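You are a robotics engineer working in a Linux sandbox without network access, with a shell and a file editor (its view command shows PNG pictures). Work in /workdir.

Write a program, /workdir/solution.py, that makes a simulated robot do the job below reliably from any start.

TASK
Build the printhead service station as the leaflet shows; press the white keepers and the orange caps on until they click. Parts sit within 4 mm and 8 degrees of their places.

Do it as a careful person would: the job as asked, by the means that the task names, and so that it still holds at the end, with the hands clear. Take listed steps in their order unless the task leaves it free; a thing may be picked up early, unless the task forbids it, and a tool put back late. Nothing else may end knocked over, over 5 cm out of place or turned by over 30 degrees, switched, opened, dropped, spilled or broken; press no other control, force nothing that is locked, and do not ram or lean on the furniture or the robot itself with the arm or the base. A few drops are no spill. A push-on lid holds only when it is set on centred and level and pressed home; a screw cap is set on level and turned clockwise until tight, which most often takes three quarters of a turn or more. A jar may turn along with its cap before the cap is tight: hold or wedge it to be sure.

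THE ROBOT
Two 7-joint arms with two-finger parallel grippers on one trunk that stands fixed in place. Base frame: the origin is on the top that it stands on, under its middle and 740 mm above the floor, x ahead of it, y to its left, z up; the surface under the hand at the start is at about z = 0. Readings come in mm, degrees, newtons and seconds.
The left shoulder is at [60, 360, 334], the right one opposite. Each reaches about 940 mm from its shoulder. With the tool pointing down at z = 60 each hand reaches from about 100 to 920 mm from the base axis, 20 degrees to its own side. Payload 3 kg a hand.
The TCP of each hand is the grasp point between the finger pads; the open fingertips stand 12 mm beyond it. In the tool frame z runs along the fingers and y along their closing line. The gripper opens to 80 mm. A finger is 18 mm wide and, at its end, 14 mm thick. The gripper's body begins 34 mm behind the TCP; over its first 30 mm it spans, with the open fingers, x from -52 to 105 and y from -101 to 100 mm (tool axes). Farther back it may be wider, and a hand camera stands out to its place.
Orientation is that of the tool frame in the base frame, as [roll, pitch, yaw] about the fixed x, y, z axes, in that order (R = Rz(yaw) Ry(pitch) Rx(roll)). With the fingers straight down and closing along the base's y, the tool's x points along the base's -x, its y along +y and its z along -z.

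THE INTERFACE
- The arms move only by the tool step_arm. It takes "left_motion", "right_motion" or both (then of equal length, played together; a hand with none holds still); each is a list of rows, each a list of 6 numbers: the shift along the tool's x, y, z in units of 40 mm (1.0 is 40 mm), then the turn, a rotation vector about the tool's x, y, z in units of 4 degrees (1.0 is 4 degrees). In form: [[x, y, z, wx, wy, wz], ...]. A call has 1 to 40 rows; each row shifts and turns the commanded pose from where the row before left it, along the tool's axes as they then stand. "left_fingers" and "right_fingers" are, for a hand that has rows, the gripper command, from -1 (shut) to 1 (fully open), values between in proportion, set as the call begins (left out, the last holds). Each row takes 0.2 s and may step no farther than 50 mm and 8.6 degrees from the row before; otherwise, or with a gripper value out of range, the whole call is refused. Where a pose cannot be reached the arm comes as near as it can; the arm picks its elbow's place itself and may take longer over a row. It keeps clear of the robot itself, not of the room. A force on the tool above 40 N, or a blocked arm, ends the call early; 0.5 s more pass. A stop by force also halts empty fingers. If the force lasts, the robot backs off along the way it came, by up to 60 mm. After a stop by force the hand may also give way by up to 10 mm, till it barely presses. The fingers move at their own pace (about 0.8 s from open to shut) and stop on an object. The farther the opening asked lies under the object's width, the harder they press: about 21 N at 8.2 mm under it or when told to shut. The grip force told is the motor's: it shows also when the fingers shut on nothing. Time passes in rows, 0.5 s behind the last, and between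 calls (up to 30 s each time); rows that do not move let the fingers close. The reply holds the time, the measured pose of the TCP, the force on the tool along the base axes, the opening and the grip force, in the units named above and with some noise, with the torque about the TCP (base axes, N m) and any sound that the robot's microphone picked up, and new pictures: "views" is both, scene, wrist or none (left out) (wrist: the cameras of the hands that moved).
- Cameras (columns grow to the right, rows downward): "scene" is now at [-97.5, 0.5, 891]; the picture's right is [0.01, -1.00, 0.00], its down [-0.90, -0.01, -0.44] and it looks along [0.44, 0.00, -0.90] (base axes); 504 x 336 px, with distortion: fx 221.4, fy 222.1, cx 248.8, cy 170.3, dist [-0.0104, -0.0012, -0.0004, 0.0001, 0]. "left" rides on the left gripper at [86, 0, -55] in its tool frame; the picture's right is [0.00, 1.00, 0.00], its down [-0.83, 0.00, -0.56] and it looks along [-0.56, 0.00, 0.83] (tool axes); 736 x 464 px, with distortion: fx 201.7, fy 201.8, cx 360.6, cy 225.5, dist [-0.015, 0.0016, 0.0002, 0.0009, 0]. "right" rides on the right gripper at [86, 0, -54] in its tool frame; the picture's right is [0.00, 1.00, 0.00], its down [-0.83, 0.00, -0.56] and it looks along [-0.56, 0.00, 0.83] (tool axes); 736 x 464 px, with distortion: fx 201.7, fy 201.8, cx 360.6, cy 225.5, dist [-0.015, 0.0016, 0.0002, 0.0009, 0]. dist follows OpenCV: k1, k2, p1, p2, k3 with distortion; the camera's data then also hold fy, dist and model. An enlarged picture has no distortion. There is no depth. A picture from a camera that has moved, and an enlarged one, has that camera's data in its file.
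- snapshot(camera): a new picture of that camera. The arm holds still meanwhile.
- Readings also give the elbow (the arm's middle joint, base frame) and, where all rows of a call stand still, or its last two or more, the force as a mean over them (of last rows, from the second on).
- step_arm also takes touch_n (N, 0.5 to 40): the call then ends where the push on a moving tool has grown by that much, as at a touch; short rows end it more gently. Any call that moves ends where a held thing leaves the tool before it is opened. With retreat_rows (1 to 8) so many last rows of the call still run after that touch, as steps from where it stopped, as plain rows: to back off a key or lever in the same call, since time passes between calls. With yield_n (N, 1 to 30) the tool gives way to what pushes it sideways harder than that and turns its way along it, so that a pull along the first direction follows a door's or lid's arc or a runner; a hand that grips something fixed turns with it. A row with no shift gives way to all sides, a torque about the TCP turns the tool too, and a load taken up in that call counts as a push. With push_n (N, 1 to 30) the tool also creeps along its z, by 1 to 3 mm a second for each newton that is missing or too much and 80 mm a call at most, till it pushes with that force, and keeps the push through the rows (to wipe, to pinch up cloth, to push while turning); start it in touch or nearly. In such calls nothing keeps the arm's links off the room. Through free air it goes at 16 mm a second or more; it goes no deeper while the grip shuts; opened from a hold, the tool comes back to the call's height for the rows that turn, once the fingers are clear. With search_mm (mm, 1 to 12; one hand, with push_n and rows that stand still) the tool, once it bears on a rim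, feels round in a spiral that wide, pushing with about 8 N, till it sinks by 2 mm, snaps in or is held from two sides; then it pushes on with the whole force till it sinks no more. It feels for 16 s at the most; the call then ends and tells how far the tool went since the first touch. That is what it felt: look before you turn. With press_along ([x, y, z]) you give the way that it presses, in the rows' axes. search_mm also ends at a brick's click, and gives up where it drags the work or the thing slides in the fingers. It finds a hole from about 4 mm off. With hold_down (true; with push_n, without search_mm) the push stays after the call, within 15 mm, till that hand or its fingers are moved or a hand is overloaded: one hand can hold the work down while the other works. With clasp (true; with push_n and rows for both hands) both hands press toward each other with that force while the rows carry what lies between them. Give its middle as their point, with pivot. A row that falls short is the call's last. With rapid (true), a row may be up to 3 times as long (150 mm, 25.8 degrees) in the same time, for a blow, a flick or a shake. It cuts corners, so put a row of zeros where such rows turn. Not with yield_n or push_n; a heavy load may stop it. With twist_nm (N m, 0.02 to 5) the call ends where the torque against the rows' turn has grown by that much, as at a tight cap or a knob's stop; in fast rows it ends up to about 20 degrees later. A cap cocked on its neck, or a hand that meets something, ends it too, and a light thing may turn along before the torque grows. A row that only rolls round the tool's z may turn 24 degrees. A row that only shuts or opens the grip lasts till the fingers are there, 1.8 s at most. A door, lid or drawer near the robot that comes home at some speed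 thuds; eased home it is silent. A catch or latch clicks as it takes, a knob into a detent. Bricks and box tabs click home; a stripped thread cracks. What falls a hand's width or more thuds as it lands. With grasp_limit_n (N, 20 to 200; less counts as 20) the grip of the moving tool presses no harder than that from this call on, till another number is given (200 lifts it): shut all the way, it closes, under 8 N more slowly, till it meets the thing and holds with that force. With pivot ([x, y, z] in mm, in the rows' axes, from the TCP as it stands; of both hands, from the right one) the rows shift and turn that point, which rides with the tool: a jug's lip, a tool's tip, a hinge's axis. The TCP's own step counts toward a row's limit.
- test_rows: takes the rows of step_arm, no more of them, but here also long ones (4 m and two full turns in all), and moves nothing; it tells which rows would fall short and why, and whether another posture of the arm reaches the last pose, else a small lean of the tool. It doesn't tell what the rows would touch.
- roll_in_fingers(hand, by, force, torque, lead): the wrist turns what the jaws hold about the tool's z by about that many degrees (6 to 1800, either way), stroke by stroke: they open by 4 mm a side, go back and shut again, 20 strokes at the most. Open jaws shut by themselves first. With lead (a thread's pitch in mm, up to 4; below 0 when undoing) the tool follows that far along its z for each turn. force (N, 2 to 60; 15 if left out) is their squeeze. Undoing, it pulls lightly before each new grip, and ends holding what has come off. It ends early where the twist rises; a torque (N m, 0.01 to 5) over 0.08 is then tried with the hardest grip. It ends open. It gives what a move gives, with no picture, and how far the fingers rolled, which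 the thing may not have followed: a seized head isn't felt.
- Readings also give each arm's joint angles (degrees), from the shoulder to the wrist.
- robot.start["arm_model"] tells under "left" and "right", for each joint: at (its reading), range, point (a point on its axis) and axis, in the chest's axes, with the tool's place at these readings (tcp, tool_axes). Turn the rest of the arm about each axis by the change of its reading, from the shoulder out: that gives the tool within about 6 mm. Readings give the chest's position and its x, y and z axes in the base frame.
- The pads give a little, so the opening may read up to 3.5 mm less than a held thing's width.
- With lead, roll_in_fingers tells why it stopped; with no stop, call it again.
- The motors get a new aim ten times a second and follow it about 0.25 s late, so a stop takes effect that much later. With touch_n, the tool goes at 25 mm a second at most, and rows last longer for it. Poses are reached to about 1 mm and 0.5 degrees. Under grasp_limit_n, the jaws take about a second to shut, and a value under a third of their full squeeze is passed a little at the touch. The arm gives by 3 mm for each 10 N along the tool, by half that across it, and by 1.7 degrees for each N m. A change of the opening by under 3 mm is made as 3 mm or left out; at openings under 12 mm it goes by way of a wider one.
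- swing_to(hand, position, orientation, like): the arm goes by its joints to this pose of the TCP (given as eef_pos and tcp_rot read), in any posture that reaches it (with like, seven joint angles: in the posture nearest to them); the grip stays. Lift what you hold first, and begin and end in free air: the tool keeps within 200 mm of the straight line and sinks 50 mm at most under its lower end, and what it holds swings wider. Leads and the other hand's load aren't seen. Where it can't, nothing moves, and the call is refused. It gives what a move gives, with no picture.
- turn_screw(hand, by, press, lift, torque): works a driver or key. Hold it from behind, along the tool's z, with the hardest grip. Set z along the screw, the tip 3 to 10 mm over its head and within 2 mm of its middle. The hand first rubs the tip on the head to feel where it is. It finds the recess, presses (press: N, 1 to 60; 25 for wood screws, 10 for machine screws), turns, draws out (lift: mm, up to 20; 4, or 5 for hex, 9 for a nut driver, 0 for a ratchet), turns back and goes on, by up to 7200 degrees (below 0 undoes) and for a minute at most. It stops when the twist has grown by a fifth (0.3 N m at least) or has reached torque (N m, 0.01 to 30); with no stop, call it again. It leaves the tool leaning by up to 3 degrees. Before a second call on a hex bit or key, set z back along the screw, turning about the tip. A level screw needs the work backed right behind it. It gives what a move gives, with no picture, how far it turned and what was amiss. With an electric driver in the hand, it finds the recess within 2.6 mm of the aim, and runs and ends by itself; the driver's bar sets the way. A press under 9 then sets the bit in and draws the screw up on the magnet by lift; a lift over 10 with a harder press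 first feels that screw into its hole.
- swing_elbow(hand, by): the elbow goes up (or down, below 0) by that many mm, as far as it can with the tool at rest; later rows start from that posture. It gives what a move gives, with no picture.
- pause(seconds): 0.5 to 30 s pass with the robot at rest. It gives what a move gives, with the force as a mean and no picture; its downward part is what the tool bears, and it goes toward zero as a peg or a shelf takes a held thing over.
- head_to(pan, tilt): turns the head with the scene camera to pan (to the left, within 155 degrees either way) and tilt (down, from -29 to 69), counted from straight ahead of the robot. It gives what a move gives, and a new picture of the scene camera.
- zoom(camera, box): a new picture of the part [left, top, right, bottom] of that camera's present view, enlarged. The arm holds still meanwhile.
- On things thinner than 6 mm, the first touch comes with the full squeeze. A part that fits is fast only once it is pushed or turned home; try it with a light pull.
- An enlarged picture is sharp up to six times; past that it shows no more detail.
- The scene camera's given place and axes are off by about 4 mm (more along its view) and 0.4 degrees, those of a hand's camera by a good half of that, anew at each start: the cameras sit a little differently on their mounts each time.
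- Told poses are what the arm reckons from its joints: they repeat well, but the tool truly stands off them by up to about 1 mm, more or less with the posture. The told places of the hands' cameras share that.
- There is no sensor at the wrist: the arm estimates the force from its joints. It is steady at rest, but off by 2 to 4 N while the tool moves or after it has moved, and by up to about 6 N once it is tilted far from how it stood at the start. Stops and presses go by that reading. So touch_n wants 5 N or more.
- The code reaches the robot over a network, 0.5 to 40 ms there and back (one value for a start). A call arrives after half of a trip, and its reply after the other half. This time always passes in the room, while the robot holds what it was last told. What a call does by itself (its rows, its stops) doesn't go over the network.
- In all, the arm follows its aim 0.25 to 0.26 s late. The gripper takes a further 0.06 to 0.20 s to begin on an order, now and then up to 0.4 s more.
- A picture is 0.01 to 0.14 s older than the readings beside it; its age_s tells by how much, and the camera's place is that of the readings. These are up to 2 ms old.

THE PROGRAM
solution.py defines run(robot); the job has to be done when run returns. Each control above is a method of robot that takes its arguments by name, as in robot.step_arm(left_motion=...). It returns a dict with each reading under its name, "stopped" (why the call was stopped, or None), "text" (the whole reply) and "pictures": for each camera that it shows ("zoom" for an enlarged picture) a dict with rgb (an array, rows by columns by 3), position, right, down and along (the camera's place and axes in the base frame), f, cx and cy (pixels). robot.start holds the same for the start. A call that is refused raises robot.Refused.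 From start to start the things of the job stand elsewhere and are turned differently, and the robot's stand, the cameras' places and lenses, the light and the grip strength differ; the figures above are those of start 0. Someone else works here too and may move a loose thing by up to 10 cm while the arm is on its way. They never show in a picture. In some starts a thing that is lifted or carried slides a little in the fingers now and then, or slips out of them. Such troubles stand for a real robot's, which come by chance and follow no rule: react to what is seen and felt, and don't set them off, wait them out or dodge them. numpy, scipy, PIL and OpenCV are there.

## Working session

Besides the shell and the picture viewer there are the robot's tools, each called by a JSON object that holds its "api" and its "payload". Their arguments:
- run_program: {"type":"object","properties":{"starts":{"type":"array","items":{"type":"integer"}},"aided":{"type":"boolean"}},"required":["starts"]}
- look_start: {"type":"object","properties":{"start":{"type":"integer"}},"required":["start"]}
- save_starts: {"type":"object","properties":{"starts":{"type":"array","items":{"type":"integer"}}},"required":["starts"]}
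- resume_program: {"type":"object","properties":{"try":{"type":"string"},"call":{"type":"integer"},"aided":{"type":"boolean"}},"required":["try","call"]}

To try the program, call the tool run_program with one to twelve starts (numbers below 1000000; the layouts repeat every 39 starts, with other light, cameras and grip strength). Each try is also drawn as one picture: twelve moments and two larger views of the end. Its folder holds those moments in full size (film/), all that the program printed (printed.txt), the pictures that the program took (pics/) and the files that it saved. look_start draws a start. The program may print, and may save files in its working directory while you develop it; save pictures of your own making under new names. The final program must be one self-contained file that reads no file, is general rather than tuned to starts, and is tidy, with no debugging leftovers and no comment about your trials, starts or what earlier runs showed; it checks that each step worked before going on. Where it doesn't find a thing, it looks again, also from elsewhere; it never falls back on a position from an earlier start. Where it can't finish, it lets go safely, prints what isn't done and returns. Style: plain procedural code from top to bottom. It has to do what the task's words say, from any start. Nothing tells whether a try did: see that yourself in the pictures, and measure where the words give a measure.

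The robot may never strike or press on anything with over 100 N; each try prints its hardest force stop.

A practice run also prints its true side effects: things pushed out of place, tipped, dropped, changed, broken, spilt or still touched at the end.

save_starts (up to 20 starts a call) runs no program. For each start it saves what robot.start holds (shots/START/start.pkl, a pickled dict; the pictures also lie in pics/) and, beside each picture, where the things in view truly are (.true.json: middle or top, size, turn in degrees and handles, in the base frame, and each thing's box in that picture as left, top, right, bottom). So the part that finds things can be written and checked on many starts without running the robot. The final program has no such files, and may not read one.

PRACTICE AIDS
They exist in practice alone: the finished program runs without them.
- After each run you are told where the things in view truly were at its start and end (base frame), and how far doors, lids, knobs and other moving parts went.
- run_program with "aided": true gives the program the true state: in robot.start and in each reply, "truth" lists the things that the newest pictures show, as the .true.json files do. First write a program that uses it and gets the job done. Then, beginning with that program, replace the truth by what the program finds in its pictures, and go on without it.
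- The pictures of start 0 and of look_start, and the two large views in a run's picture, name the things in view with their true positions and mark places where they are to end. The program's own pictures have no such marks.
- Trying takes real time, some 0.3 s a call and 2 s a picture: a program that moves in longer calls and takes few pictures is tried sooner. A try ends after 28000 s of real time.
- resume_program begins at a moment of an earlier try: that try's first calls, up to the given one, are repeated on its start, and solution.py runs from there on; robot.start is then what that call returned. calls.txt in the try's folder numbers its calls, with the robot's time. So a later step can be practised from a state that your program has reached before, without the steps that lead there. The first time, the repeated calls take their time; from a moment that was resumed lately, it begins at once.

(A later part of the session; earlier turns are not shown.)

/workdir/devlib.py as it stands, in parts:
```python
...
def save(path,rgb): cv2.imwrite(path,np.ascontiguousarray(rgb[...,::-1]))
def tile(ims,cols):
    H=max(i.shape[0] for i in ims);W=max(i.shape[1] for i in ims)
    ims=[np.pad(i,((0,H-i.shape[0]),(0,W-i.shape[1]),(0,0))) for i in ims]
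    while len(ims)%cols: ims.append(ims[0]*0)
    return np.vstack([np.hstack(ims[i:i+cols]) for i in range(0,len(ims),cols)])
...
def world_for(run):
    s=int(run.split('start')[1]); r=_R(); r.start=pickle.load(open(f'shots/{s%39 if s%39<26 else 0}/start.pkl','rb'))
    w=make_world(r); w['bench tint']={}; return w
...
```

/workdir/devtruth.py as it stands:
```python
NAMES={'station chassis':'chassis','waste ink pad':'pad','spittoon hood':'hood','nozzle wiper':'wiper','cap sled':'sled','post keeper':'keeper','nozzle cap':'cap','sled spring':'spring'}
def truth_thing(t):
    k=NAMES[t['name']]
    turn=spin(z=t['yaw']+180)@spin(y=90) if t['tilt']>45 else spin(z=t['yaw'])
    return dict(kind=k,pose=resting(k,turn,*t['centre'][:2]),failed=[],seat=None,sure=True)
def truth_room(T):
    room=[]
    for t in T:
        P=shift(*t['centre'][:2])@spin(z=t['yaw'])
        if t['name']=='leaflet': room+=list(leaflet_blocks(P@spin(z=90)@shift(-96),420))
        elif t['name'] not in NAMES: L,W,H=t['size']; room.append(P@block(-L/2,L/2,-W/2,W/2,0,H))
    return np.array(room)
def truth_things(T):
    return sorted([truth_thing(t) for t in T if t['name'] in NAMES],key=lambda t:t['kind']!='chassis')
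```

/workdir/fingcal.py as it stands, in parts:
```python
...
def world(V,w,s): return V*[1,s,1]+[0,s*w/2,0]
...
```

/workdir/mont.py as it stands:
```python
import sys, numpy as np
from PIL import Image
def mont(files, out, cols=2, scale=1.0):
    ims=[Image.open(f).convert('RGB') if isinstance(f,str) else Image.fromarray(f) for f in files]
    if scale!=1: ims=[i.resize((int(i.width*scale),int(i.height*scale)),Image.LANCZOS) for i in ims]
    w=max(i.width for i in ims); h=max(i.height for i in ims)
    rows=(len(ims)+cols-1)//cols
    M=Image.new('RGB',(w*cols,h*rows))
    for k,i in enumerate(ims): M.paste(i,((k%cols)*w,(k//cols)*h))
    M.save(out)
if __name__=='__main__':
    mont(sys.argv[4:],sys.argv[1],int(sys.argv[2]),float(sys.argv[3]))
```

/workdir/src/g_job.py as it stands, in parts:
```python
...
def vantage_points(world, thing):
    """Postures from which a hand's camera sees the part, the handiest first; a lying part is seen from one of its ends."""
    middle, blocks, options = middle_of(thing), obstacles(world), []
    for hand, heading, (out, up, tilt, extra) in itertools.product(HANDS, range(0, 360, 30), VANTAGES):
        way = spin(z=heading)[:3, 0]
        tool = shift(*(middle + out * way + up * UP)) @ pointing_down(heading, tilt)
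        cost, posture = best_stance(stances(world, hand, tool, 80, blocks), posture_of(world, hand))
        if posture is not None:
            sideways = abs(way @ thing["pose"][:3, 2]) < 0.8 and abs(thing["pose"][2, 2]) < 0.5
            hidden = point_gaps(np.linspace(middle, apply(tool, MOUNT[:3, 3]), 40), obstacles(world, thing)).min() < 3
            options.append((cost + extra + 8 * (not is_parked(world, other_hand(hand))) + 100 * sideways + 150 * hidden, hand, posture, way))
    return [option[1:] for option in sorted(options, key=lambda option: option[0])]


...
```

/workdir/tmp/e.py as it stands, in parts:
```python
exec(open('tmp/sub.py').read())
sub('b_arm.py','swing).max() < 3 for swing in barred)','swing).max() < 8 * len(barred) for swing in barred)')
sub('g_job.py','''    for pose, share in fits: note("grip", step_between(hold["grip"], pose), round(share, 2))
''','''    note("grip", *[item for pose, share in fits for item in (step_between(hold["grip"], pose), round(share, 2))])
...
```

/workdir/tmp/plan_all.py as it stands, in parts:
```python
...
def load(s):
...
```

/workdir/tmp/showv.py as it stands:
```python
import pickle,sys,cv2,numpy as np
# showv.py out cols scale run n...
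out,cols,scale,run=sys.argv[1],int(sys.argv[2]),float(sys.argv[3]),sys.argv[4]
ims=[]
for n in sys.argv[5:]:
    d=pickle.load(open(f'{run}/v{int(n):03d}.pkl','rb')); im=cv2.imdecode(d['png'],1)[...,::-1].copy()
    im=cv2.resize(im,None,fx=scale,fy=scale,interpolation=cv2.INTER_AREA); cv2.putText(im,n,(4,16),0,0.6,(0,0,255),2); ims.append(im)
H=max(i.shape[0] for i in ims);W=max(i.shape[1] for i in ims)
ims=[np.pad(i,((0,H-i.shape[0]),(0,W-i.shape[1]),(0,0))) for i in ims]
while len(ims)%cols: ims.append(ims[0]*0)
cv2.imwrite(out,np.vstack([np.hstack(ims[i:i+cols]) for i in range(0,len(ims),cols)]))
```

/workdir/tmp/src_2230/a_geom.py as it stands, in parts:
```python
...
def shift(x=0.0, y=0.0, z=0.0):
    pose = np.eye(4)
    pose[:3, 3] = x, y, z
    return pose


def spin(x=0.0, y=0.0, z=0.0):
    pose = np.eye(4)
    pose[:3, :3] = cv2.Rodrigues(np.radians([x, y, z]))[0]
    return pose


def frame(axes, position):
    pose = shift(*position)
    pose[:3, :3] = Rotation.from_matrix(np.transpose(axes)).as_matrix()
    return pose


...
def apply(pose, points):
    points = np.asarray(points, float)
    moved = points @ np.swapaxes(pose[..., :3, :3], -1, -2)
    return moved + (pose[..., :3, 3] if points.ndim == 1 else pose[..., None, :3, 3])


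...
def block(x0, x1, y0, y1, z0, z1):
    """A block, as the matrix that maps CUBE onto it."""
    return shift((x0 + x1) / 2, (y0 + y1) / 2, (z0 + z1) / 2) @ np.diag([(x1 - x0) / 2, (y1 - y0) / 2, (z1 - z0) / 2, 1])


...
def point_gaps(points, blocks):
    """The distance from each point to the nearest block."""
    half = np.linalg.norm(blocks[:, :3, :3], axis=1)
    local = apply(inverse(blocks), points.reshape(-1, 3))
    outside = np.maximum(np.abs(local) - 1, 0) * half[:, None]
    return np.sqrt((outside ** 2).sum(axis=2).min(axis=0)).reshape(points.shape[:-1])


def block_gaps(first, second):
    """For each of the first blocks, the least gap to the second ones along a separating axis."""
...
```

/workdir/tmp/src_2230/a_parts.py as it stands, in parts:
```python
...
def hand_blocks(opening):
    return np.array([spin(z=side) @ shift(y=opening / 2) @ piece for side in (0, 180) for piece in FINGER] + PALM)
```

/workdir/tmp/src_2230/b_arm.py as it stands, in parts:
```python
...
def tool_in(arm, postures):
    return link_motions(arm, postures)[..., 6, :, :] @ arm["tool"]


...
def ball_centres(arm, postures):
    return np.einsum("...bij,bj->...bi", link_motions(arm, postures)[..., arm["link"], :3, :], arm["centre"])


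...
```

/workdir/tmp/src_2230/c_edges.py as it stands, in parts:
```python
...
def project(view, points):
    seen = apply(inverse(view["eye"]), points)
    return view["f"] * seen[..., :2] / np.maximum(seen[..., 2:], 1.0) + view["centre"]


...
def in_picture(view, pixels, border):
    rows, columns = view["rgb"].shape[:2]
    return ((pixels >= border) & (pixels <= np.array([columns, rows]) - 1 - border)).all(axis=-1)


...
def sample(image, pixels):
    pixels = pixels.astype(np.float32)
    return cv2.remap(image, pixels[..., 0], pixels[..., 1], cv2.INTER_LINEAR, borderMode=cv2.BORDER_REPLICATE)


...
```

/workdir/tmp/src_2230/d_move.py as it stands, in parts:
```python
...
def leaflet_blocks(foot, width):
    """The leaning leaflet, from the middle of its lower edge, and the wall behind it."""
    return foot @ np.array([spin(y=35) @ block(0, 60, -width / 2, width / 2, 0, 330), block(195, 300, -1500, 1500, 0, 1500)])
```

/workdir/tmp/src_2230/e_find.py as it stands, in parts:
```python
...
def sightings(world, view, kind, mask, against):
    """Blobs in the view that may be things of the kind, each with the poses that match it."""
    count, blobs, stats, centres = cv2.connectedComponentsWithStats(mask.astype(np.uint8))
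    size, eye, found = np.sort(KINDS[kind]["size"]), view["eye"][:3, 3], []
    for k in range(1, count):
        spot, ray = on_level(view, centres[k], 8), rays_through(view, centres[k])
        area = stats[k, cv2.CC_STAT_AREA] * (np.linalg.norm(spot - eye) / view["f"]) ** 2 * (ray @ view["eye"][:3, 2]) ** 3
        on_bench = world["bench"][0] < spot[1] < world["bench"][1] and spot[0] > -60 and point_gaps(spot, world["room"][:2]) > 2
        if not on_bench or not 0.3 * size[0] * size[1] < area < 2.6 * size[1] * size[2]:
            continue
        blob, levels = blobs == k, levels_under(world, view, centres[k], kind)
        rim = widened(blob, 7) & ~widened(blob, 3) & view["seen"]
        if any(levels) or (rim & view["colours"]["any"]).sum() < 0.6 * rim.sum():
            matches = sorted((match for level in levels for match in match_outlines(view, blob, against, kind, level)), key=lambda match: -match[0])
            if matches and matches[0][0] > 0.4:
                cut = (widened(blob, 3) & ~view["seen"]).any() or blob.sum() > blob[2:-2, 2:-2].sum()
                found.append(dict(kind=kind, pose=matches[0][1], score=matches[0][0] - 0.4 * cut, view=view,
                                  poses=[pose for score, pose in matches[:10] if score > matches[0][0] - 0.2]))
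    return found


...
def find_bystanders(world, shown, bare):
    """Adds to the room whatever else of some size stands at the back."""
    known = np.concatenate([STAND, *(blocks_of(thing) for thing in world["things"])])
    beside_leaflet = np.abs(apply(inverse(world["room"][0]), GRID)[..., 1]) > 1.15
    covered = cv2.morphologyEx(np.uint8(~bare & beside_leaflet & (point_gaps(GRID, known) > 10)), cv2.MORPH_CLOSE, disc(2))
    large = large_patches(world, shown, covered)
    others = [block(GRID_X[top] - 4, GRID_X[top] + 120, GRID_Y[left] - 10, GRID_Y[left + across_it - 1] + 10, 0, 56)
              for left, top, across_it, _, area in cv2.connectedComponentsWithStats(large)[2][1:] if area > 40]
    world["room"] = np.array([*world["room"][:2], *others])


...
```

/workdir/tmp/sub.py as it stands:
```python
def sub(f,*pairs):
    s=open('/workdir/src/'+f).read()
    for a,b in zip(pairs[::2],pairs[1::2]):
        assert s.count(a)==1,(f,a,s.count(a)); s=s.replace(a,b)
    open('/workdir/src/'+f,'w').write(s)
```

```bash
cd /workdir && python3 - <<'E'
import pickle,glob
last=None
for f in sorted(glob.glob('runs/043_start60/v*.pkl')):
    d=pickle.load(open(f,'rb'))
    for t in d['truth'] or []:
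        if t['name']=='leaflet' and (t['centre'],t['yaw'])!=last: last=(t['centre'],t['yaw']); print(f[-8:],round(d['time']),last)
E
awk '($2>690 && $2<860 && ($3=="swing"||$3=="step_")) || /INSPECT|SURVEY/' runs/043_start60/log.txt | cut -c1-110 | sed -n '/INSPECT keeper 110/,$p' | grep -n "" | awk -F'F ' '{print $1, "F", $2}' | cut -c1-100 | sed -n 1,75p
```

```text
v007.pkl 18 ([546.0, 31.0, 133.0], -88.0)
v104.pkl 803 ([549.0, 41.0, 133.0], -87.0)
v109.pkl 833 ([538.0, 73.0, 133.0], -87.0)
v150.pkl 1004 ([542.0, 74.0, 133.0], -88.0)
v209.pkl 1244 ([548.0, 82.0, 133.0], -90.0)
1:    INSPECT keeper 110 F 
2:    INSPECT keeper 30 F 
3:    INSPECT keeper 110 F 
4:    SURVEY F 
5: 1480  691.5 step_ l {'left_fingers': 1.0} [350.5, 400.0, 400.1]  F [0.5, -1.2, -1.1] w 79.9 
6: 1488  694.0 swing l  [350.4, 119.1, 400.1]  F [-1.5, -1.7, 0.0] w 79.9 [ 29 -22   5 130  12  89  
7: 1531  706.8 swing l  [420.0, 540.3, 400.2]  F [-0.6, -2.6, -2.1] w 79.9 [-25 -20   1 127  -6  85 
8: 1538  709.3 swing l  [419.5, 249.7, 400.2]  F [-1.8, -0.6, -0.3] w 79.9 [ 10 -24   4 131   5  87 
9: 1545  712.2 swing l  [400.7, -9.7, 400.2]  F [-2.6, -1.4, -0.1] w 79.9 [ 21  -4  22 112  11  83  
10: 1551  714.9 swing l  [459.8, 100.9, 372.9]  F [-1.3, -1.1, -0.2] w 79.9 [ 15 -11  16 124   5  72
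11: 1553  716.7 swing l  [429.3, 519.6, 330.3]  F [-0.4, -0.5, -0.2] w 79.9 [-19 -25  -4 145  -2  60
12: 1555  718.5 swing r  [420.1, -540.3, 399.8]  F [1.8, -0.7, -2.5] w 80.1 [-25 -20   1 128  -5  85
13: 1562  720.9 swing r  [420.1, -249.6, 400.2]  F [0.1, -0.2, -2.2] w 80.1 [ 10 -24   4 131   5  86
14: 1569  723.0 swing r  [399.8, 10.2, 400.3]  F [-0.2, -0.2, -2.9] w 80.1 [ 21  -4  22 112  11  83 
15: 1648  744.1 swing r  [300.3, -230.4, 400.2]  F [-0.8, 1.6, -3.3] w 80.1 [  8 -60   5 158  24  79
16: 1656  747.2 swing r  [289.0, -230.8, 390.7]  F [-1.2, 1.4, -2.8] w 80.1 [ 22 -53   4 153   5  85
17: 1659  749.7 swing r  [300.0, -230.1, 399.8]  F [0.8, 0.9, -3.8] w 80.1 [ 37 -45   2 147 -14  90 
18: 1666  752.7 swing r  [429.5, -520.2, 329.7]  F [-0.2, 1.0, -1.3] w 80.1 [-19 -25  -4 145  -2  60
19: 1670  755.9 swing l  [300.4, 230.3, 400.1]  F [-1.0, -0.9, 1.5] w 79.9 [ 32 -46   6 148 -12  89 
20: 1678  759.1 swing l  [289.8, 231.5, 391.0]  F [-0.4, -1.0, -0.2] w 79.9 [ 18 -53   7 153   8  85
21: 1681  761.5 swing l  [300.6, 230.0, 399.7]  F [-1.6, -1.9, -0.6] w 79.9 [  3 -60   9 158  28  81
22:    INSPECT keeper 30 F 
23: 1770  792.7 swing l  [424.2, 95.6, 387.4]  F [-1.8, -0.5, 0.6] w 79.9 [ 34 -15   6 126  -8  76  
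24: 1773  794.7 swing l  [423.9, -190.7, 230.1]  F [-0.3, -0.4, 0.8] w 79.9 [ 63  30   4  94 -45  71
25: 1774  796.7 swing l  [521.0, -236.5, 97.4]  F [-0.9, -0.5, 0.5] w 79.9 [ 57  55   2  71 -42  61 
26: 1779  799.6 swing l  [493.2, -247.4, 108.7]  F [-0.7, -0.4, 0.9] w 79.9 [ 55  55   6  67 -24  65
27: 1782  801.9 swing l  [459.0, -269.7, 133.9]  F [-1.5, -0.7, 0.4] w 79.9 [53 54  7 64 -5 69 72]
28: 1783  802.8 swing l  [573.3, -206.2, 191.9]  F [-1.4, -2.1, 0.7] w 79.9 [46 49  3 65 -2 66 79]
29: 1805  810.8 swing l  [475.8, -119.1, 222.5]  F [-0.7, -1.4, -0.6] w 79.9 [30 27 18 98  4 64 55]
30: 1807  812.9 swing l  [378.7, 163.4, 181.4]  F [-1.5, -1.2, 1.1] w 79.9 [ 19  -3  12 145   2  60 
31: 1809  815.0 swing l  [429.7, 520.5, 329.9]  F [-0.9, -1.2, 0.2] w 79.9 [-19 -25  -4 145  -2  60 
32: 1812  817.8 swing r  [356.6, -35.8, 164.1]  F [0.8, 1.6, -0.9] w 80.1 [ -5   9  56 137 -22  56  
33: 1814  819.1 swing r  [85.3, 148.6, 162.3]  F [0.1, 0.0, -3.6] w 80.1 [ 14  31  73 132 -43  47 -3
34: 1819  821.2 swing r  [141.8, 104.2, 138.1]  F [0.5, 2.5, -1.4] w 80.1 [  2  45  80 135 -62  61  
35: 1821  823.8 swing r  [31.1, 133.9, 162.0]  F [0.2, 0.0, -2.0] w 80.1 [ 11  60  86 132 -69  68  7
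36:    SURVEY F 
37: 1828  827.9 swing r  [387.6, 10.9, 194.7]  F [0.3, 2.1, -1.7] w 80.1 [  4  20  57 125 -48  74  4
38: 1830  830.3 swing r  [349.8, -400.1, 399.9]  F [1.2, -0.3, -0.6] w 80.1 [ -4 -35  -2 140  -3  95
39: 1837  832.6 swing r  [349.6, -119.3, 400.2]  F [-0.5, -0.2, -1.4] w 80.1 [ 29 -23   5 130  12  8
40: 1845  835.6 swing r  [430.3, -519.9, 330.1]  F [-0.6, 0.8, -3.8] w 80.1 [-19 -25  -4 144  -2  61
41: 1847  837.4 swing l  [350.4, 399.7, 400.1]  F [-1.6, -1.5, 0.5] w 79.9 [ -4 -36  -2 140  -3  94 
42: 1854  840.1 swing l  [349.7, 119.7, 400.4]  F [-0.5, -2.0, -0.3] w 79.9 [ 29 -23   4 130  12  89
43: 1887  852.8 swing l  [419.8, 540.3, 400.3]  F [-2.3, -1.9, -0.3] w 79.9 [-25 -20   1 127  -5  85
44: 1893  855.6 swing l  [420.0, 249.7, 400.1]  F [-0.6, 0.9, 0.5] w 79.9 [ 10 -24   4 131   5  86  
45: 1899  858.0 swing l  [399.7, -10.1, 399.9]  F [-1.4, -0.4, -0.1] w 79.9 [ 21  -4  22 112  11  83
46:    INSPECT keeper 30 F 
47:    SURVEY F 
48:    INSPECT keeper 30 F 
49:    SURVEY F 
50:    SURVEY F 
51:    INSPECT keeper 30 F 
52:    SURVEY F 
53:    TOO MANY SURVEYS F 
54:    SURVEY F 
55:    TOO MANY SURVEYS F 
56:    SURVEY F 
57:    TOO MANY SURVEYS F 
58:    SURVEY F 
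59:    TOO MANY SURVEYS F 
60:    SURVEY F 
61:    TOO MANY SURVEYS F 
62:    SURVEY F 
63:    TOO MANY SURVEYS F 
64:    SURVEY F 
65:    TOO MANY SURVEYS F 
```

```bash
cd /workdir && python3 - <<'E'
exec(open('/workdir/devlib.py').read())
import re
run='runs/043_start60'; w=world_for(run); arm=w['arms']['left']
d=pickle.load(open(run+'/v103.pkl','rb')); R=d['room']; print([t['centre'] for t in d['truth'] if t['name']=='leaflet'])
Q=[]
for l in open(run+'/log.txt'):
    m=re.match(r'\s*\d+\s+([\d.]+) swing l .* w [\d.]+ \[(.*?)\]',l)
    if m and 792<float(m[1])<813: Q.append((float(m[1]),np.array(m[2].split(),float)))
true=shift(546,31)@spin(z=2)@shift(-96.5)
slab=true@spin(y=36)@block(0,4,-210,210,0,327); thick=true@spin(y=36)@block(0,200,-210,210,0,327)
for (t0,a),(t1,b) in zip(Q,Q[1:]):
    way=np.linspace(a,b,25); tools=tool_in(arm,way); c=ball_centres(arm,way)
    out=[]
    for B in (R[:1],slab[None],thick[None]):
        gh=[block_gaps(T@hand_blocks(80),B).min() for T in tools]; gb=(point_gaps(c,B)-arm['radius'])[:,~arm['in_hand']].min(1)
        out+=[round(min(gh)),round(gb.min())]
    print(t1,tools[-1][:3,3].round(),tools[-1][:3,2].round(2),tools[-1][:3,0].round(2),out)
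E
python3 tmp/showv.py tmp/s.png 2 0.8 runs/043_start60 103 104
```

```text
[[546.0, 31.0, 133.0]]
794.7 [ 426. -193.  235.] [ 0.55  0.35 -0.76] [0.08 0.88 0.46] [127, 218, 129, 222, 129, 222]
796.7 [ 528. -230.   99.] [ 0.48  0.29 -0.83] [0.71 0.42 0.56] [6, 83, 8, 87, 8, 87]
799.6 [ 486. -253.  106.] [ 0.2   0.22 -0.95] [-0.38  0.91  0.13] [6, 83, 8, 87, 8, 87]
801.9 [ 460. -269.  132.] [-0.08  0.09 -0.99] [-0.97 -0.22  0.06] [22, 97, 26, 102, 26, 102]
802.8 [ 572. -209.  192.] [-0.01 -0.01 -1.  ] [-0.86 -0.5   0.01] [2, 24, 7, 29, 7, 29]
810.8 [ 482. -117.  223.] [-0.24 -0.04 -0.97] [-0.95 -0.17  0.24] [2, 24, 7, 29, 7, 29]
812.9 [377. 166. 177.] [-0.33  0.18 -0.93] [-0.94 -0.14  0.31] [68, 72, 71, 76, 71, 76]
```

View /workdir/tmp/s.png

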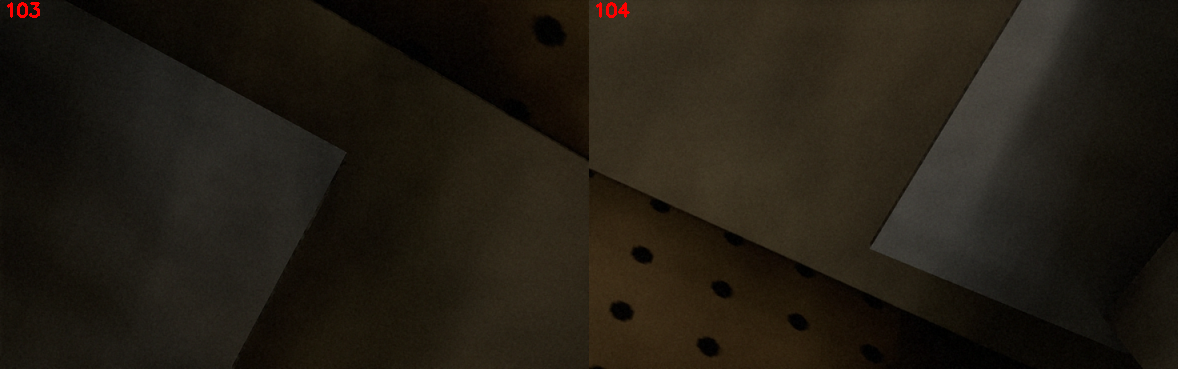

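```bash
cd /workdir && python3 - <<'E'
import pickle,glob,numpy as np
for r in sorted(glob.glob('runs/03[4-9]*')+glob.glob('runs/043*')):
    first={}; worst={}
    fs=sorted(glob.glob(r+'/v*.pkl'))
    for f in fs:
        d=pickle.load(open(f,'rb'))
        for t in d['truth'] or []:
            n=t['name']
            if n in('leaflet','pack of surface wipes','mug','sticky notes'):
                first.setdefault(n,t); dd=np.linalg.norm(np.subtract(t['centre'],first[n]['centre']))
                if dd>worst.get(n,(1.5,))[0]: worst[n]=(round(dd),f[-8:-4])
    if worst: print(r,worst)
E
```

```text
runs/034_start10 {'leaflet': (5, 'v076')}
runs/034_start9 {'leaflet': (7, 'v031')}
runs/035_start18 {'leaflet': (3, 'v081')}
runs/036_start47 {'leaflet': (4, 'v062')}
runs/039_start106 {'leaflet': (7, 'v077')}
runs/043_start52 {'leaflet': (2, 'v156')}
runs/043_start60 {'leaflet': (51, 'v209')}
```

```bash
cd /workdir && cat > tmp/nudge.py <<'E'
exec(open('/workdir/devlib.py').read())
import re
for run in sys.argv[1:]:
    w=world_for(run); prev=None
    for f in sorted(glob.glob(run+'/v*.pkl')):
        d=pickle.load(open(f,'rb')); L=[t for t in d['truth'] or [] if t['name']=='leaflet']
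        if not L: continue
        if prev and np.linalg.norm(np.subtract(L[0]['centre'],prev[1]['centre']))>1.5:
            print(run,f[-8:],prev[0],prev[1]['centre'],prev[1]['yaw'],'->',d['time'],L[0]['centre'],L[0]['yaw'],'model',d['room'][0][:3,3],np.linalg.norm(d['room'][0][:3,1]))
            true=shift(*prev[1]['centre'][:2])@spin(z=prev[1]['yaw']+90)@shift(-96.5); slab=(true@spin(y=36)@block(0,4,-210,210,0,327))[None]
            last={}; res=[]
            for l in open(run+'/log.txt'):
                m=re.match(r'\s*\d+\s+([\d.]+) swing (\w) .* w ([\d.]+) \[(.*?)\]',l)
                if m:
                    h='left' if m[2]=='l' else 'right'; q=np.array(m[4].split(),float); arm=w['arms'][h]
                    if prev[0]<float(m[1])<=d['time'] and h in last:
                        way=np.linspace(last[h],q,25); tools=tool_in(arm,way); c=ball_centres(arm,way)
                        gh=np.array([block_gaps(T@hand_blocks(float(m[3])),slab) for T in tools]); gb=(point_gaps(c,slab)-arm['radius'])[:,~arm['in_hand']]
                        res.append((min(gh.min(),gb.min()),m[1],h,'hand',round(gh.min()),np.unravel_index(gh.argmin(),gh.shape),'arm',round(gb.min()),np.unravel_index(gb.argmin(),gb.shape),tools[-1][:3,3].round(),tools[-1][:3,2].round(2)))
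                    last[h]=q
            for r in sorted(res,key=lambda r:r[0])[:3]: print('   ',*[tuple(map(int,x)) if isinstance(x,tuple) else x for x in r[1:]])
        prev=(d['time'],L[0])
E
python3 tmp/nudge.py runs/034_start10 runs/035_start18 runs/036_start47 runs/039_start106 runs/043_start52
```

```text
runs/034_start10 v021.pkl 82.6 [594.0, -35.0, 133.0] -93.0 -> 121.1 [599.0, -33.0, 133.0] -94.0 model [618.61 -36.19 117.95] 216.00000000000003
    119.4 right hand 14 (11, 7) arm 73 (4, 21) [391. 350.  83.] [-0. -0. -1.]
    117.1 right hand 53 (23, 7) arm 75 (22, 21) [510. -49. 223.] [-0.35  0.01 -0.94]
    92.9 left hand 62 (13, 11) arm 116 (12, 22) [518. -51. 231.] [ 0.16 -0.23 -0.96]
runs/035_start18 v041.pkl 303.0 [611.0, 76.0, 133.0] -90.0 -> 319.2 [613.0, 76.0, 133.0] -91.0 model [637.21  74.   117.95] 216.0
    316.5 left hand 45 (17, 6) arm 129 (24, 21) [460. 152. 125.] [-0.07  0.25 -0.97]
    317.7 left hand 47 (6, 7) arm 82 (24, 21) [446. 234. 107.] [-0.28  0.17 -0.95]
runs/036_start47 v062.pkl 495.2 [599.0, -11.0, 133.0] -93.0 -> 501.9 [601.0, -8.0, 133.0] -92.0 model [624.07 -10.9  117.95] 216.0
    501.9 right hand 17 (24, 8) arm 34 (20, 21) [ 591. -249.  194.] [ 0.   -0.01 -1.  ]
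    498.5 right hand 29 (0, 3) arm 106 (0, 22) [ 521. -336.  123.] [ 0.22  0.45 -0.86]
    500.8 right hand 45 (19, 7) arm 128 (24, 21) [ 516. -360.  126.] [-0.3   0.24 -0.92]
runs/039_start106 v073.pkl 662.0 [600.0, 61.0, 133.0] -87.0 -> 668.9 [607.0, 60.0, 133.0] -86.0 model [624.18  67.42 117.95] 215.99999999999997
    667.4 left hand 9 (21, 11) arm 37 (24, 22) [429. -76.  80.] [-0.53 -0.05 -0.85]
    665.9 left hand 57 (24, 11) arm 115 (24, 22) [477. -56. 143.] [ 0.  0. -1.]
runs/043_start52 v153.pkl 1545.9 [610.0, -25.0, 133.0] -90.0 -> 1576.7 [612.0, -26.0, 133.0] -90.0 model [637.21 -26.   117.95] 216.0
    1557.4 left hand 38 (0, 6) arm 128 (0, 22) [ 370. -166.  170.] [-0.32 -0.71 -0.63]
    1561.2 left hand 47 (15, 7) arm 72 (3, 21) [419. 253.  84.] [ 0.01 -0.67 -0.74]
    1575.5 left hand 49 (19, 6) arm 107 (9, 21) [422. 178.  86.] [ 0.  0. -1.]
```

```bash
cd /workdir && python3 - <<'E'
exec(open('/workdir/devlib.py').read())
ims=[]
for s,cam in((3,'left'),(8,'right'),(10,'left'),(18,'right')):
    S=pickle.load(open(f'shots/{s}/start.pkl','rb')); p=S['pictures'][cam]
    T=[t for f in glob.glob(f'shots/{s}/pics/*.true.json') for t in json.load(open(f))['things'] if t['name']=='leaflet'][0]
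    v=dict(eye=frame([p['right'],p['down'],p['along']],p['position']),f=p['f'],centre=np.array([p['cx'],p['cy']]))
    im=np.clip(255*(p['rgb']/255.)**0.7,0,255).astype(np.uint8).copy()
    foot=shift(*T['centre'][:2])@spin(z=T['yaw']+90)@shift(-96.5)
    pts=apply(foot@spin(y=35),[[0,-210,0],[0,210,0],[0,210,324],[0,-210,324]])
    cv2.polylines(im,[np.rint(project(v,pts)).astype(np.int32)],True,(255,0,0),1); ims.append(im)
save('tmp/s.png',tile(ims,2))
E
```

```text
(no output)
```

View /workdir/tmp/s.png

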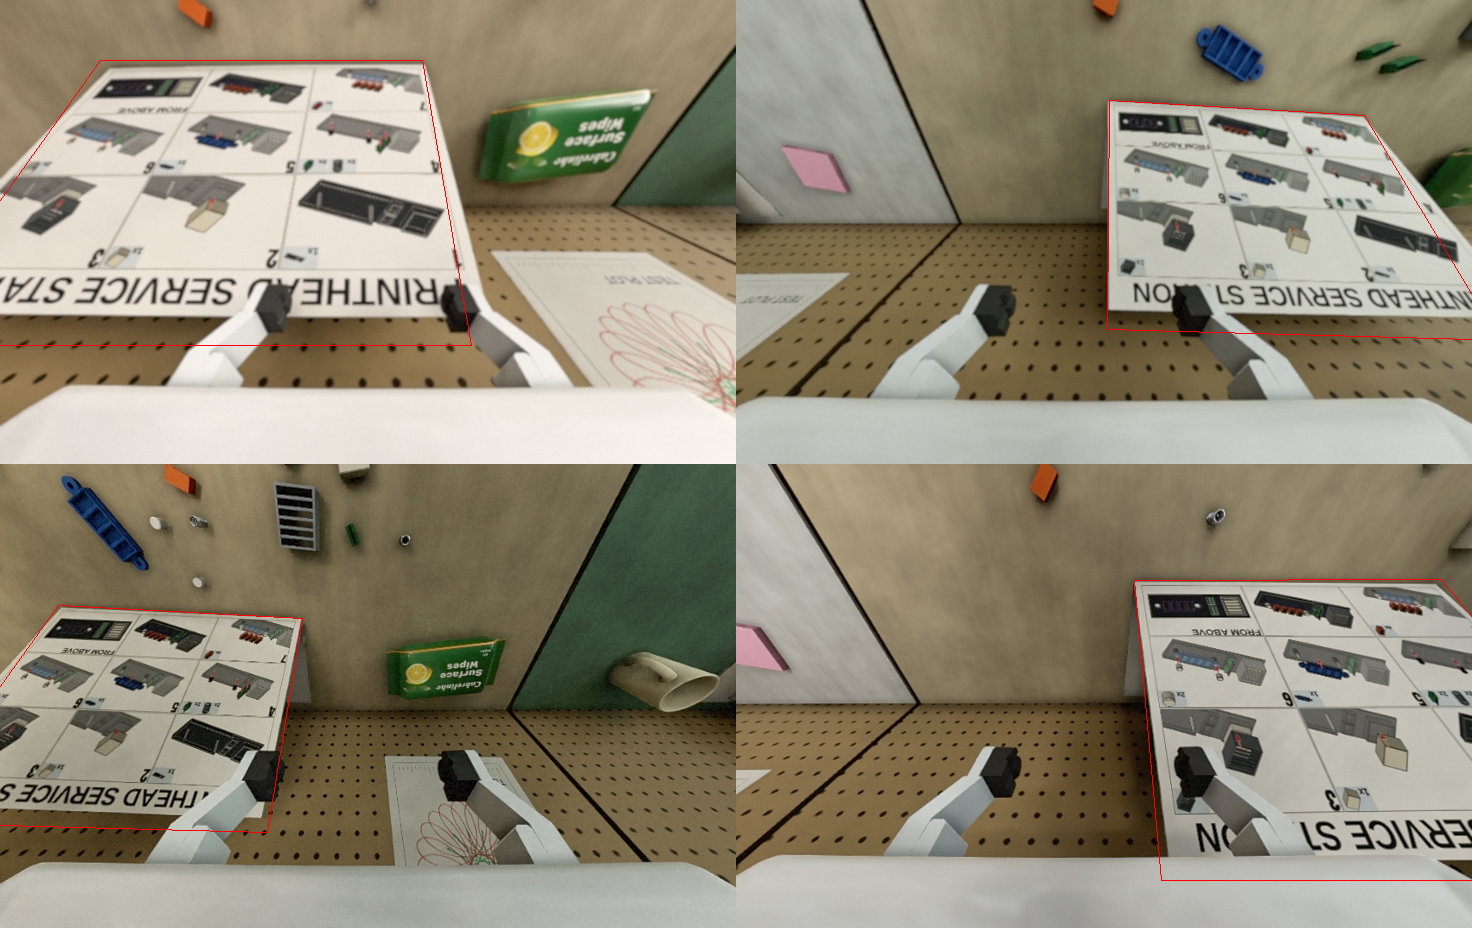

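```bash
cd /workdir && cat > tmp/lean.py <<'E'
exec(open('/workdir/devlib.py').read())
ims=[]; res=[]
for s in range(0,26):
  for cam in ('left','right'):
    S=pickle.load(open(f'shots/{s}/start.pkl','rb')); p=S['pictures'][cam]
    T=[t for f in glob.glob(f'shots/{s}/pics/*.true.json') for t in json.load(open(f))['things'] if t['name']=='leaflet']
    if not T: continue
    T=T[0]
    K=np.array([[p['f'],0,p['cx']],[0,p.get('fy',p['f']),p['cy']],[0,0,1]]); rgb=cv2.undistort(p['rgb'],K,np.array(p.get('dist',[0]*5),float))
    v=dict(eye=frame([p['right'],p['down'],p['along']],p['position']),f=p['f'],centre=np.array([p['cx'],p['cy']]),rgb=rgb)
    g=cv2.GaussianBlur(rgb[...,2].astype(np.float32),(0,0),0.8)
    foot=shift(*T['centre'][:2])@spin(z=T['yaw']+90)@shift(-96.5)
    xs=np.arange(110,200,1.); ys=np.arange(-200,201,5.)
    P=project(v,apply(foot,np.array([[[x,y,265] for y in ys] for x in xs]).reshape(-1,3))).reshape(len(xs),len(ys),2)
    ok=in_picture(v,P,2).all(0)
    if ok.sum()<25: continue
    prof=np.median(sample(g,P[:,ok]),axis=1); k=np.argmin(np.diff(prof)); res.append((s,cam[0],T['size'][1:],float(xs[k]+0.5)))
print(res); print(np.median([r[3] for r in res]))
E
python3 tmp/lean.py
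```

```text
[(0, 'l', [193.0, 265.0], 121.5), (1, 'l', [193.0, 265.0], 169.5), (1, 'r', [193.0, 265.0], 118.5), (2, 'l', [193.0, 265.0], 160.5), (2, 'r', [193.0, 265.0], 148.5), (3, 'l', [193.0, 265.0], 124.5), (3, 'r', [193.0, 265.0], 150.5), (4, 'l', [193.0, 265.0], 114.5), (4, 'r', [193.0, 265.0], 111.5), (5, 'l', [193.0, 265.0], 144.5), (5, 'r', [193.0, 265.0], 122.5), (6, 'l', [193.0, 265.0], 110.5), (6, 'r', [193.0, 265.0], 193.5), (7, 'r', [193.0, 265.0], 115.5), (8, 'l', [193.0, 265.0], 112.5), (8, 'r', [193.0, 265.0], 153.5), (9, 'l', [193.0, 265.0], 146.5), (9, 'r', [193.0, 265.0], 136.5), (10, 'l', [193.0, 265.0], 153.5), (10, 'r', [193.0, 265.0], 156.5), (11, 'l', [193.0, 265.0], 111.5), (11, 'r', [193.0, 265.0], 149.5), (12, 'l', [193.0, 265.0], 119.5), (12, 'r', [193.0, 265.0], 163.5), (13, 'l', [193.0, 265.0], 145.5), (14, 'l', [193.0, 265.0], 148.5), (14, 'r', [193.0, 265.0], 151.5), (15, 'l', [193.0, 265.0], 127.5), (16, 'l', [193.0, 265.0], 135.5), (16, 'r', [193.0, 265.0], 152.5), (17, 'l', [193.0, 265.0], 116.5), (17, 'r', [193.0, 265.0], 149.5), (18, 'l', [193.0, 265.0], 113.5), (18, 'r', [193.0, 265.0], 123.5), (19, 'l', [193.0, 265.0], 185.5), (19, 'r', [193.0, 265.0], 150.5), (20, 'l', [193.0, 265.0], 120.5), (20, 'r', [193.0, 265.0], 151.5), (21, 'r', [193.0, 265.0], 121.5), (22, 'l', [193.0, 265.0], 151.5), (22, 'r', [193.0, 265.0], 116.5), (23, 'l', [193.0, 265.0], 147.5), (23, 'r', [193.0, 265.0], 150.5), (24, 'l', [193.0, 265.0], 116.5), (24, 'r', [193.0, 265.0], 197.5), (25, 'l', [193.0, 265.0], 110.5), (25, 'r', [193.0, 265.0], 115.5)]
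144.5
```

```bash
cd /workdir && python3 - <<'E'
exec(open('/workdir/devlib.py').read())
ims=[]
for s,cam in((3,'left'),(8,'right'),(10,'left'),(18,'right')):
    S=pickle.load(open(f'shots/{s}/start.pkl','rb')); p=S['pictures'][cam]
    T=[t for f in glob.glob(f'shots/{s}/pics/*.true.json') for t in json.load(open(f))['things'] if t['name']=='leaflet'][0]
    K=np.array([[p['f'],0,p['cx']],[0,p.get('fy',p['f']),p['cy']],[0,0,1]]); rgb=cv2.undistort(p['rgb'],K,np.array(p.get('dist',[0]*5),float))
    v=dict(eye=frame([p['right'],p['down'],p['along']],p['position']),f=p['f'],centre=np.array([p['cx'],p['cy']]))
    im=np.clip(255*(rgb/255.)**0.7,0,255).astype(np.uint8).copy()
    foot=shift(*T['centre'][:2])@spin(z=T['yaw']+90)@shift(-96.5)
    pts=apply(foot@spin(y=30),[[0,-210,0],[0,210,0],[0,210,306],[0,-210,306]])
    cv2.polylines(im,[np.rint(project(v,pts)).astype(np.int32)],True,(255,0,0),1)
    pts=apply(foot,[[0,-210,0],[0,210,0],[193,210,0],[193,-210,0]])
    cv2.polylines(im,[np.rint(project(v,pts)).astype(np.int32)],True,(0,0,255),1); ims.append(im)
save('tmp/s.png',tile(ims,2))
E
```

```text
(no output)
```

View /workdir/tmp/s.png

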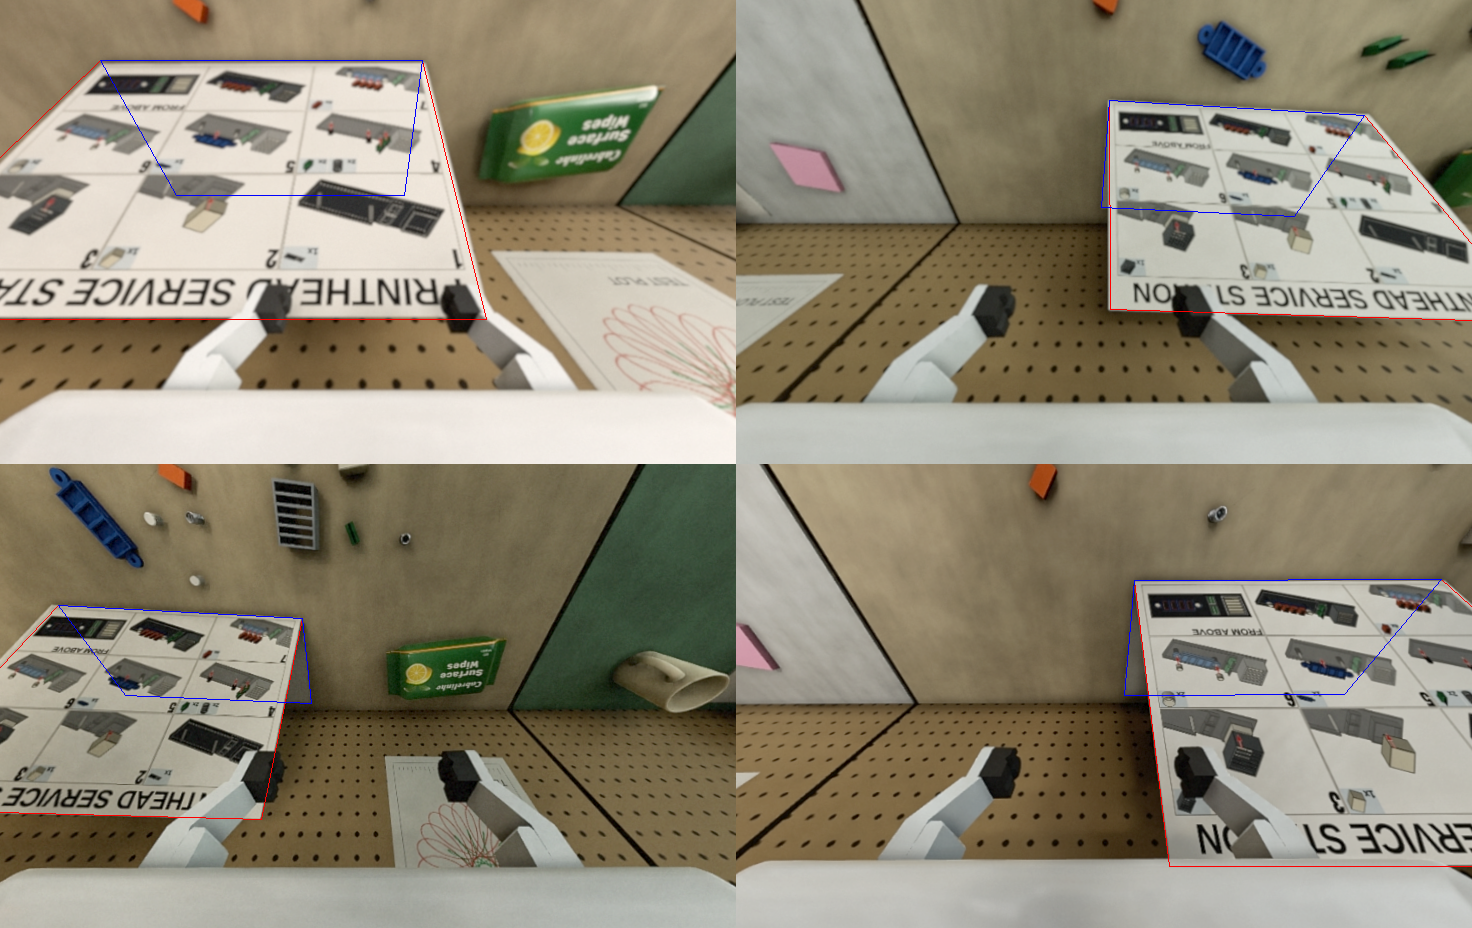

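```bash
cd /workdir && grep -n 'room"\]' src/*.py | cut -c1-170; grep -n -A8 "def truth_room" devtruth.py; python3 - <<'E'
exec(open('tmp/sub.py').read())
sub('d_move.py',
'''    """The leaning leaflet, from the middle of its lower edge, and the wall behind it."""
    return foot @ np.array([spin(y=35) @ block(0, 60, -width / 2, width / 2, 0, 330), block(195, 300, -1500, 1500, 0, 1500)])''',
'''    """The leaning leaflet, from the middle of its lower edge, its foot plate and the wall behind it."""
    return foot @ np.array([spin(y=30) @ block(0, 60, -width / 2, width / 2, 0, 308), block(15, 195, -width / 2, width / 2, 0, 20),
                            block(195, 300, -1500, 1500, 0, 1500)])''')
sub('e_find.py','point_gaps(spot, world["room"][:2]) > 2','point_gaps(spot, world["room"][:3]) > 2',
'np.array([*world["room"][:2], *others])','np.array([*world["room"][:3], *others])')
sub('g_job.py','''        if posture is not None:
            sideways =''','''        if posture is not None and block_gaps(tool @ hand_blocks(80), world["room"]).min() > 10:
            sideways =''')
E
```

```text
src/b_arm.py:116:    return np.concatenate([world["room"], *things])
src/e_find.py:115:    leaflet = outline(view, apply(world["room"][:1], CUBE))
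src/e_find.py:185:        on_bench = world["bench"][0] < spot[1] < world["bench"][1] and spot[0] > -60 and point_gaps(spot, world["room"][:2]) > 2
src/e_find.py:350:        world["room"] = leaflet_blocks(shift(foot + slope * middle, middle) @ spin(z=-np.degrees(slope)), width)
src/e_find.py:356:    beside_leaflet = np.abs(apply(inverse(world["room"][0]), GRID)[..., 1]) > 1.15
src/e_find.py:361:    world["room"] = np.array([*world["room"][:2], *others])
6:def truth_room(T):
7-    room=[]
8-    for t in T:
9-        P=shift(*t['centre'][:2])@spin(z=t['yaw'])
10-        if t['name']=='leaflet': room+=list(leaflet_blocks(P@spin(z=90)@shift(-96),420))
11-        elif t['name'] not in NAMES: L,W,H=t['size']; room.append(P@block(-L/2,L/2,-W/2,W/2,0,H))
12-    return np.array(room)
13-def truth_things(T):
14-    return sorted([truth_thing(t) for t in T if t['name'] in NAMES],key=lambda t:t['kind']!='chassis')
```

{"api": "save_starts", "payload": {"starts": [26,27,28,29,30,31]}}

```text
shots/26: start.pkl, pics/000_scene.true.json, pics/000_right.true.json, pics/000_left.true.json
shots/27: start.pkl, pics/000_scene.true.json, pics/000_right.true.json, pics/000_left.true.json
shots/28: start.pkl, pics/000_scene.true.json, pics/000_right.true.json, pics/000_left.true.json
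shots/29: start.pkl, pics/000_scene.true.json, pics/000_right.true.json, pics/000_left.true.json
shots/30: start.pkl, pics/000_scene.true.json, pics/000_right.true.json, pics/000_left.true.json
shots/31: start.pkl, pics/000_scene.true.json, pics/000_right.true.json, pics/000_left.true.json
```

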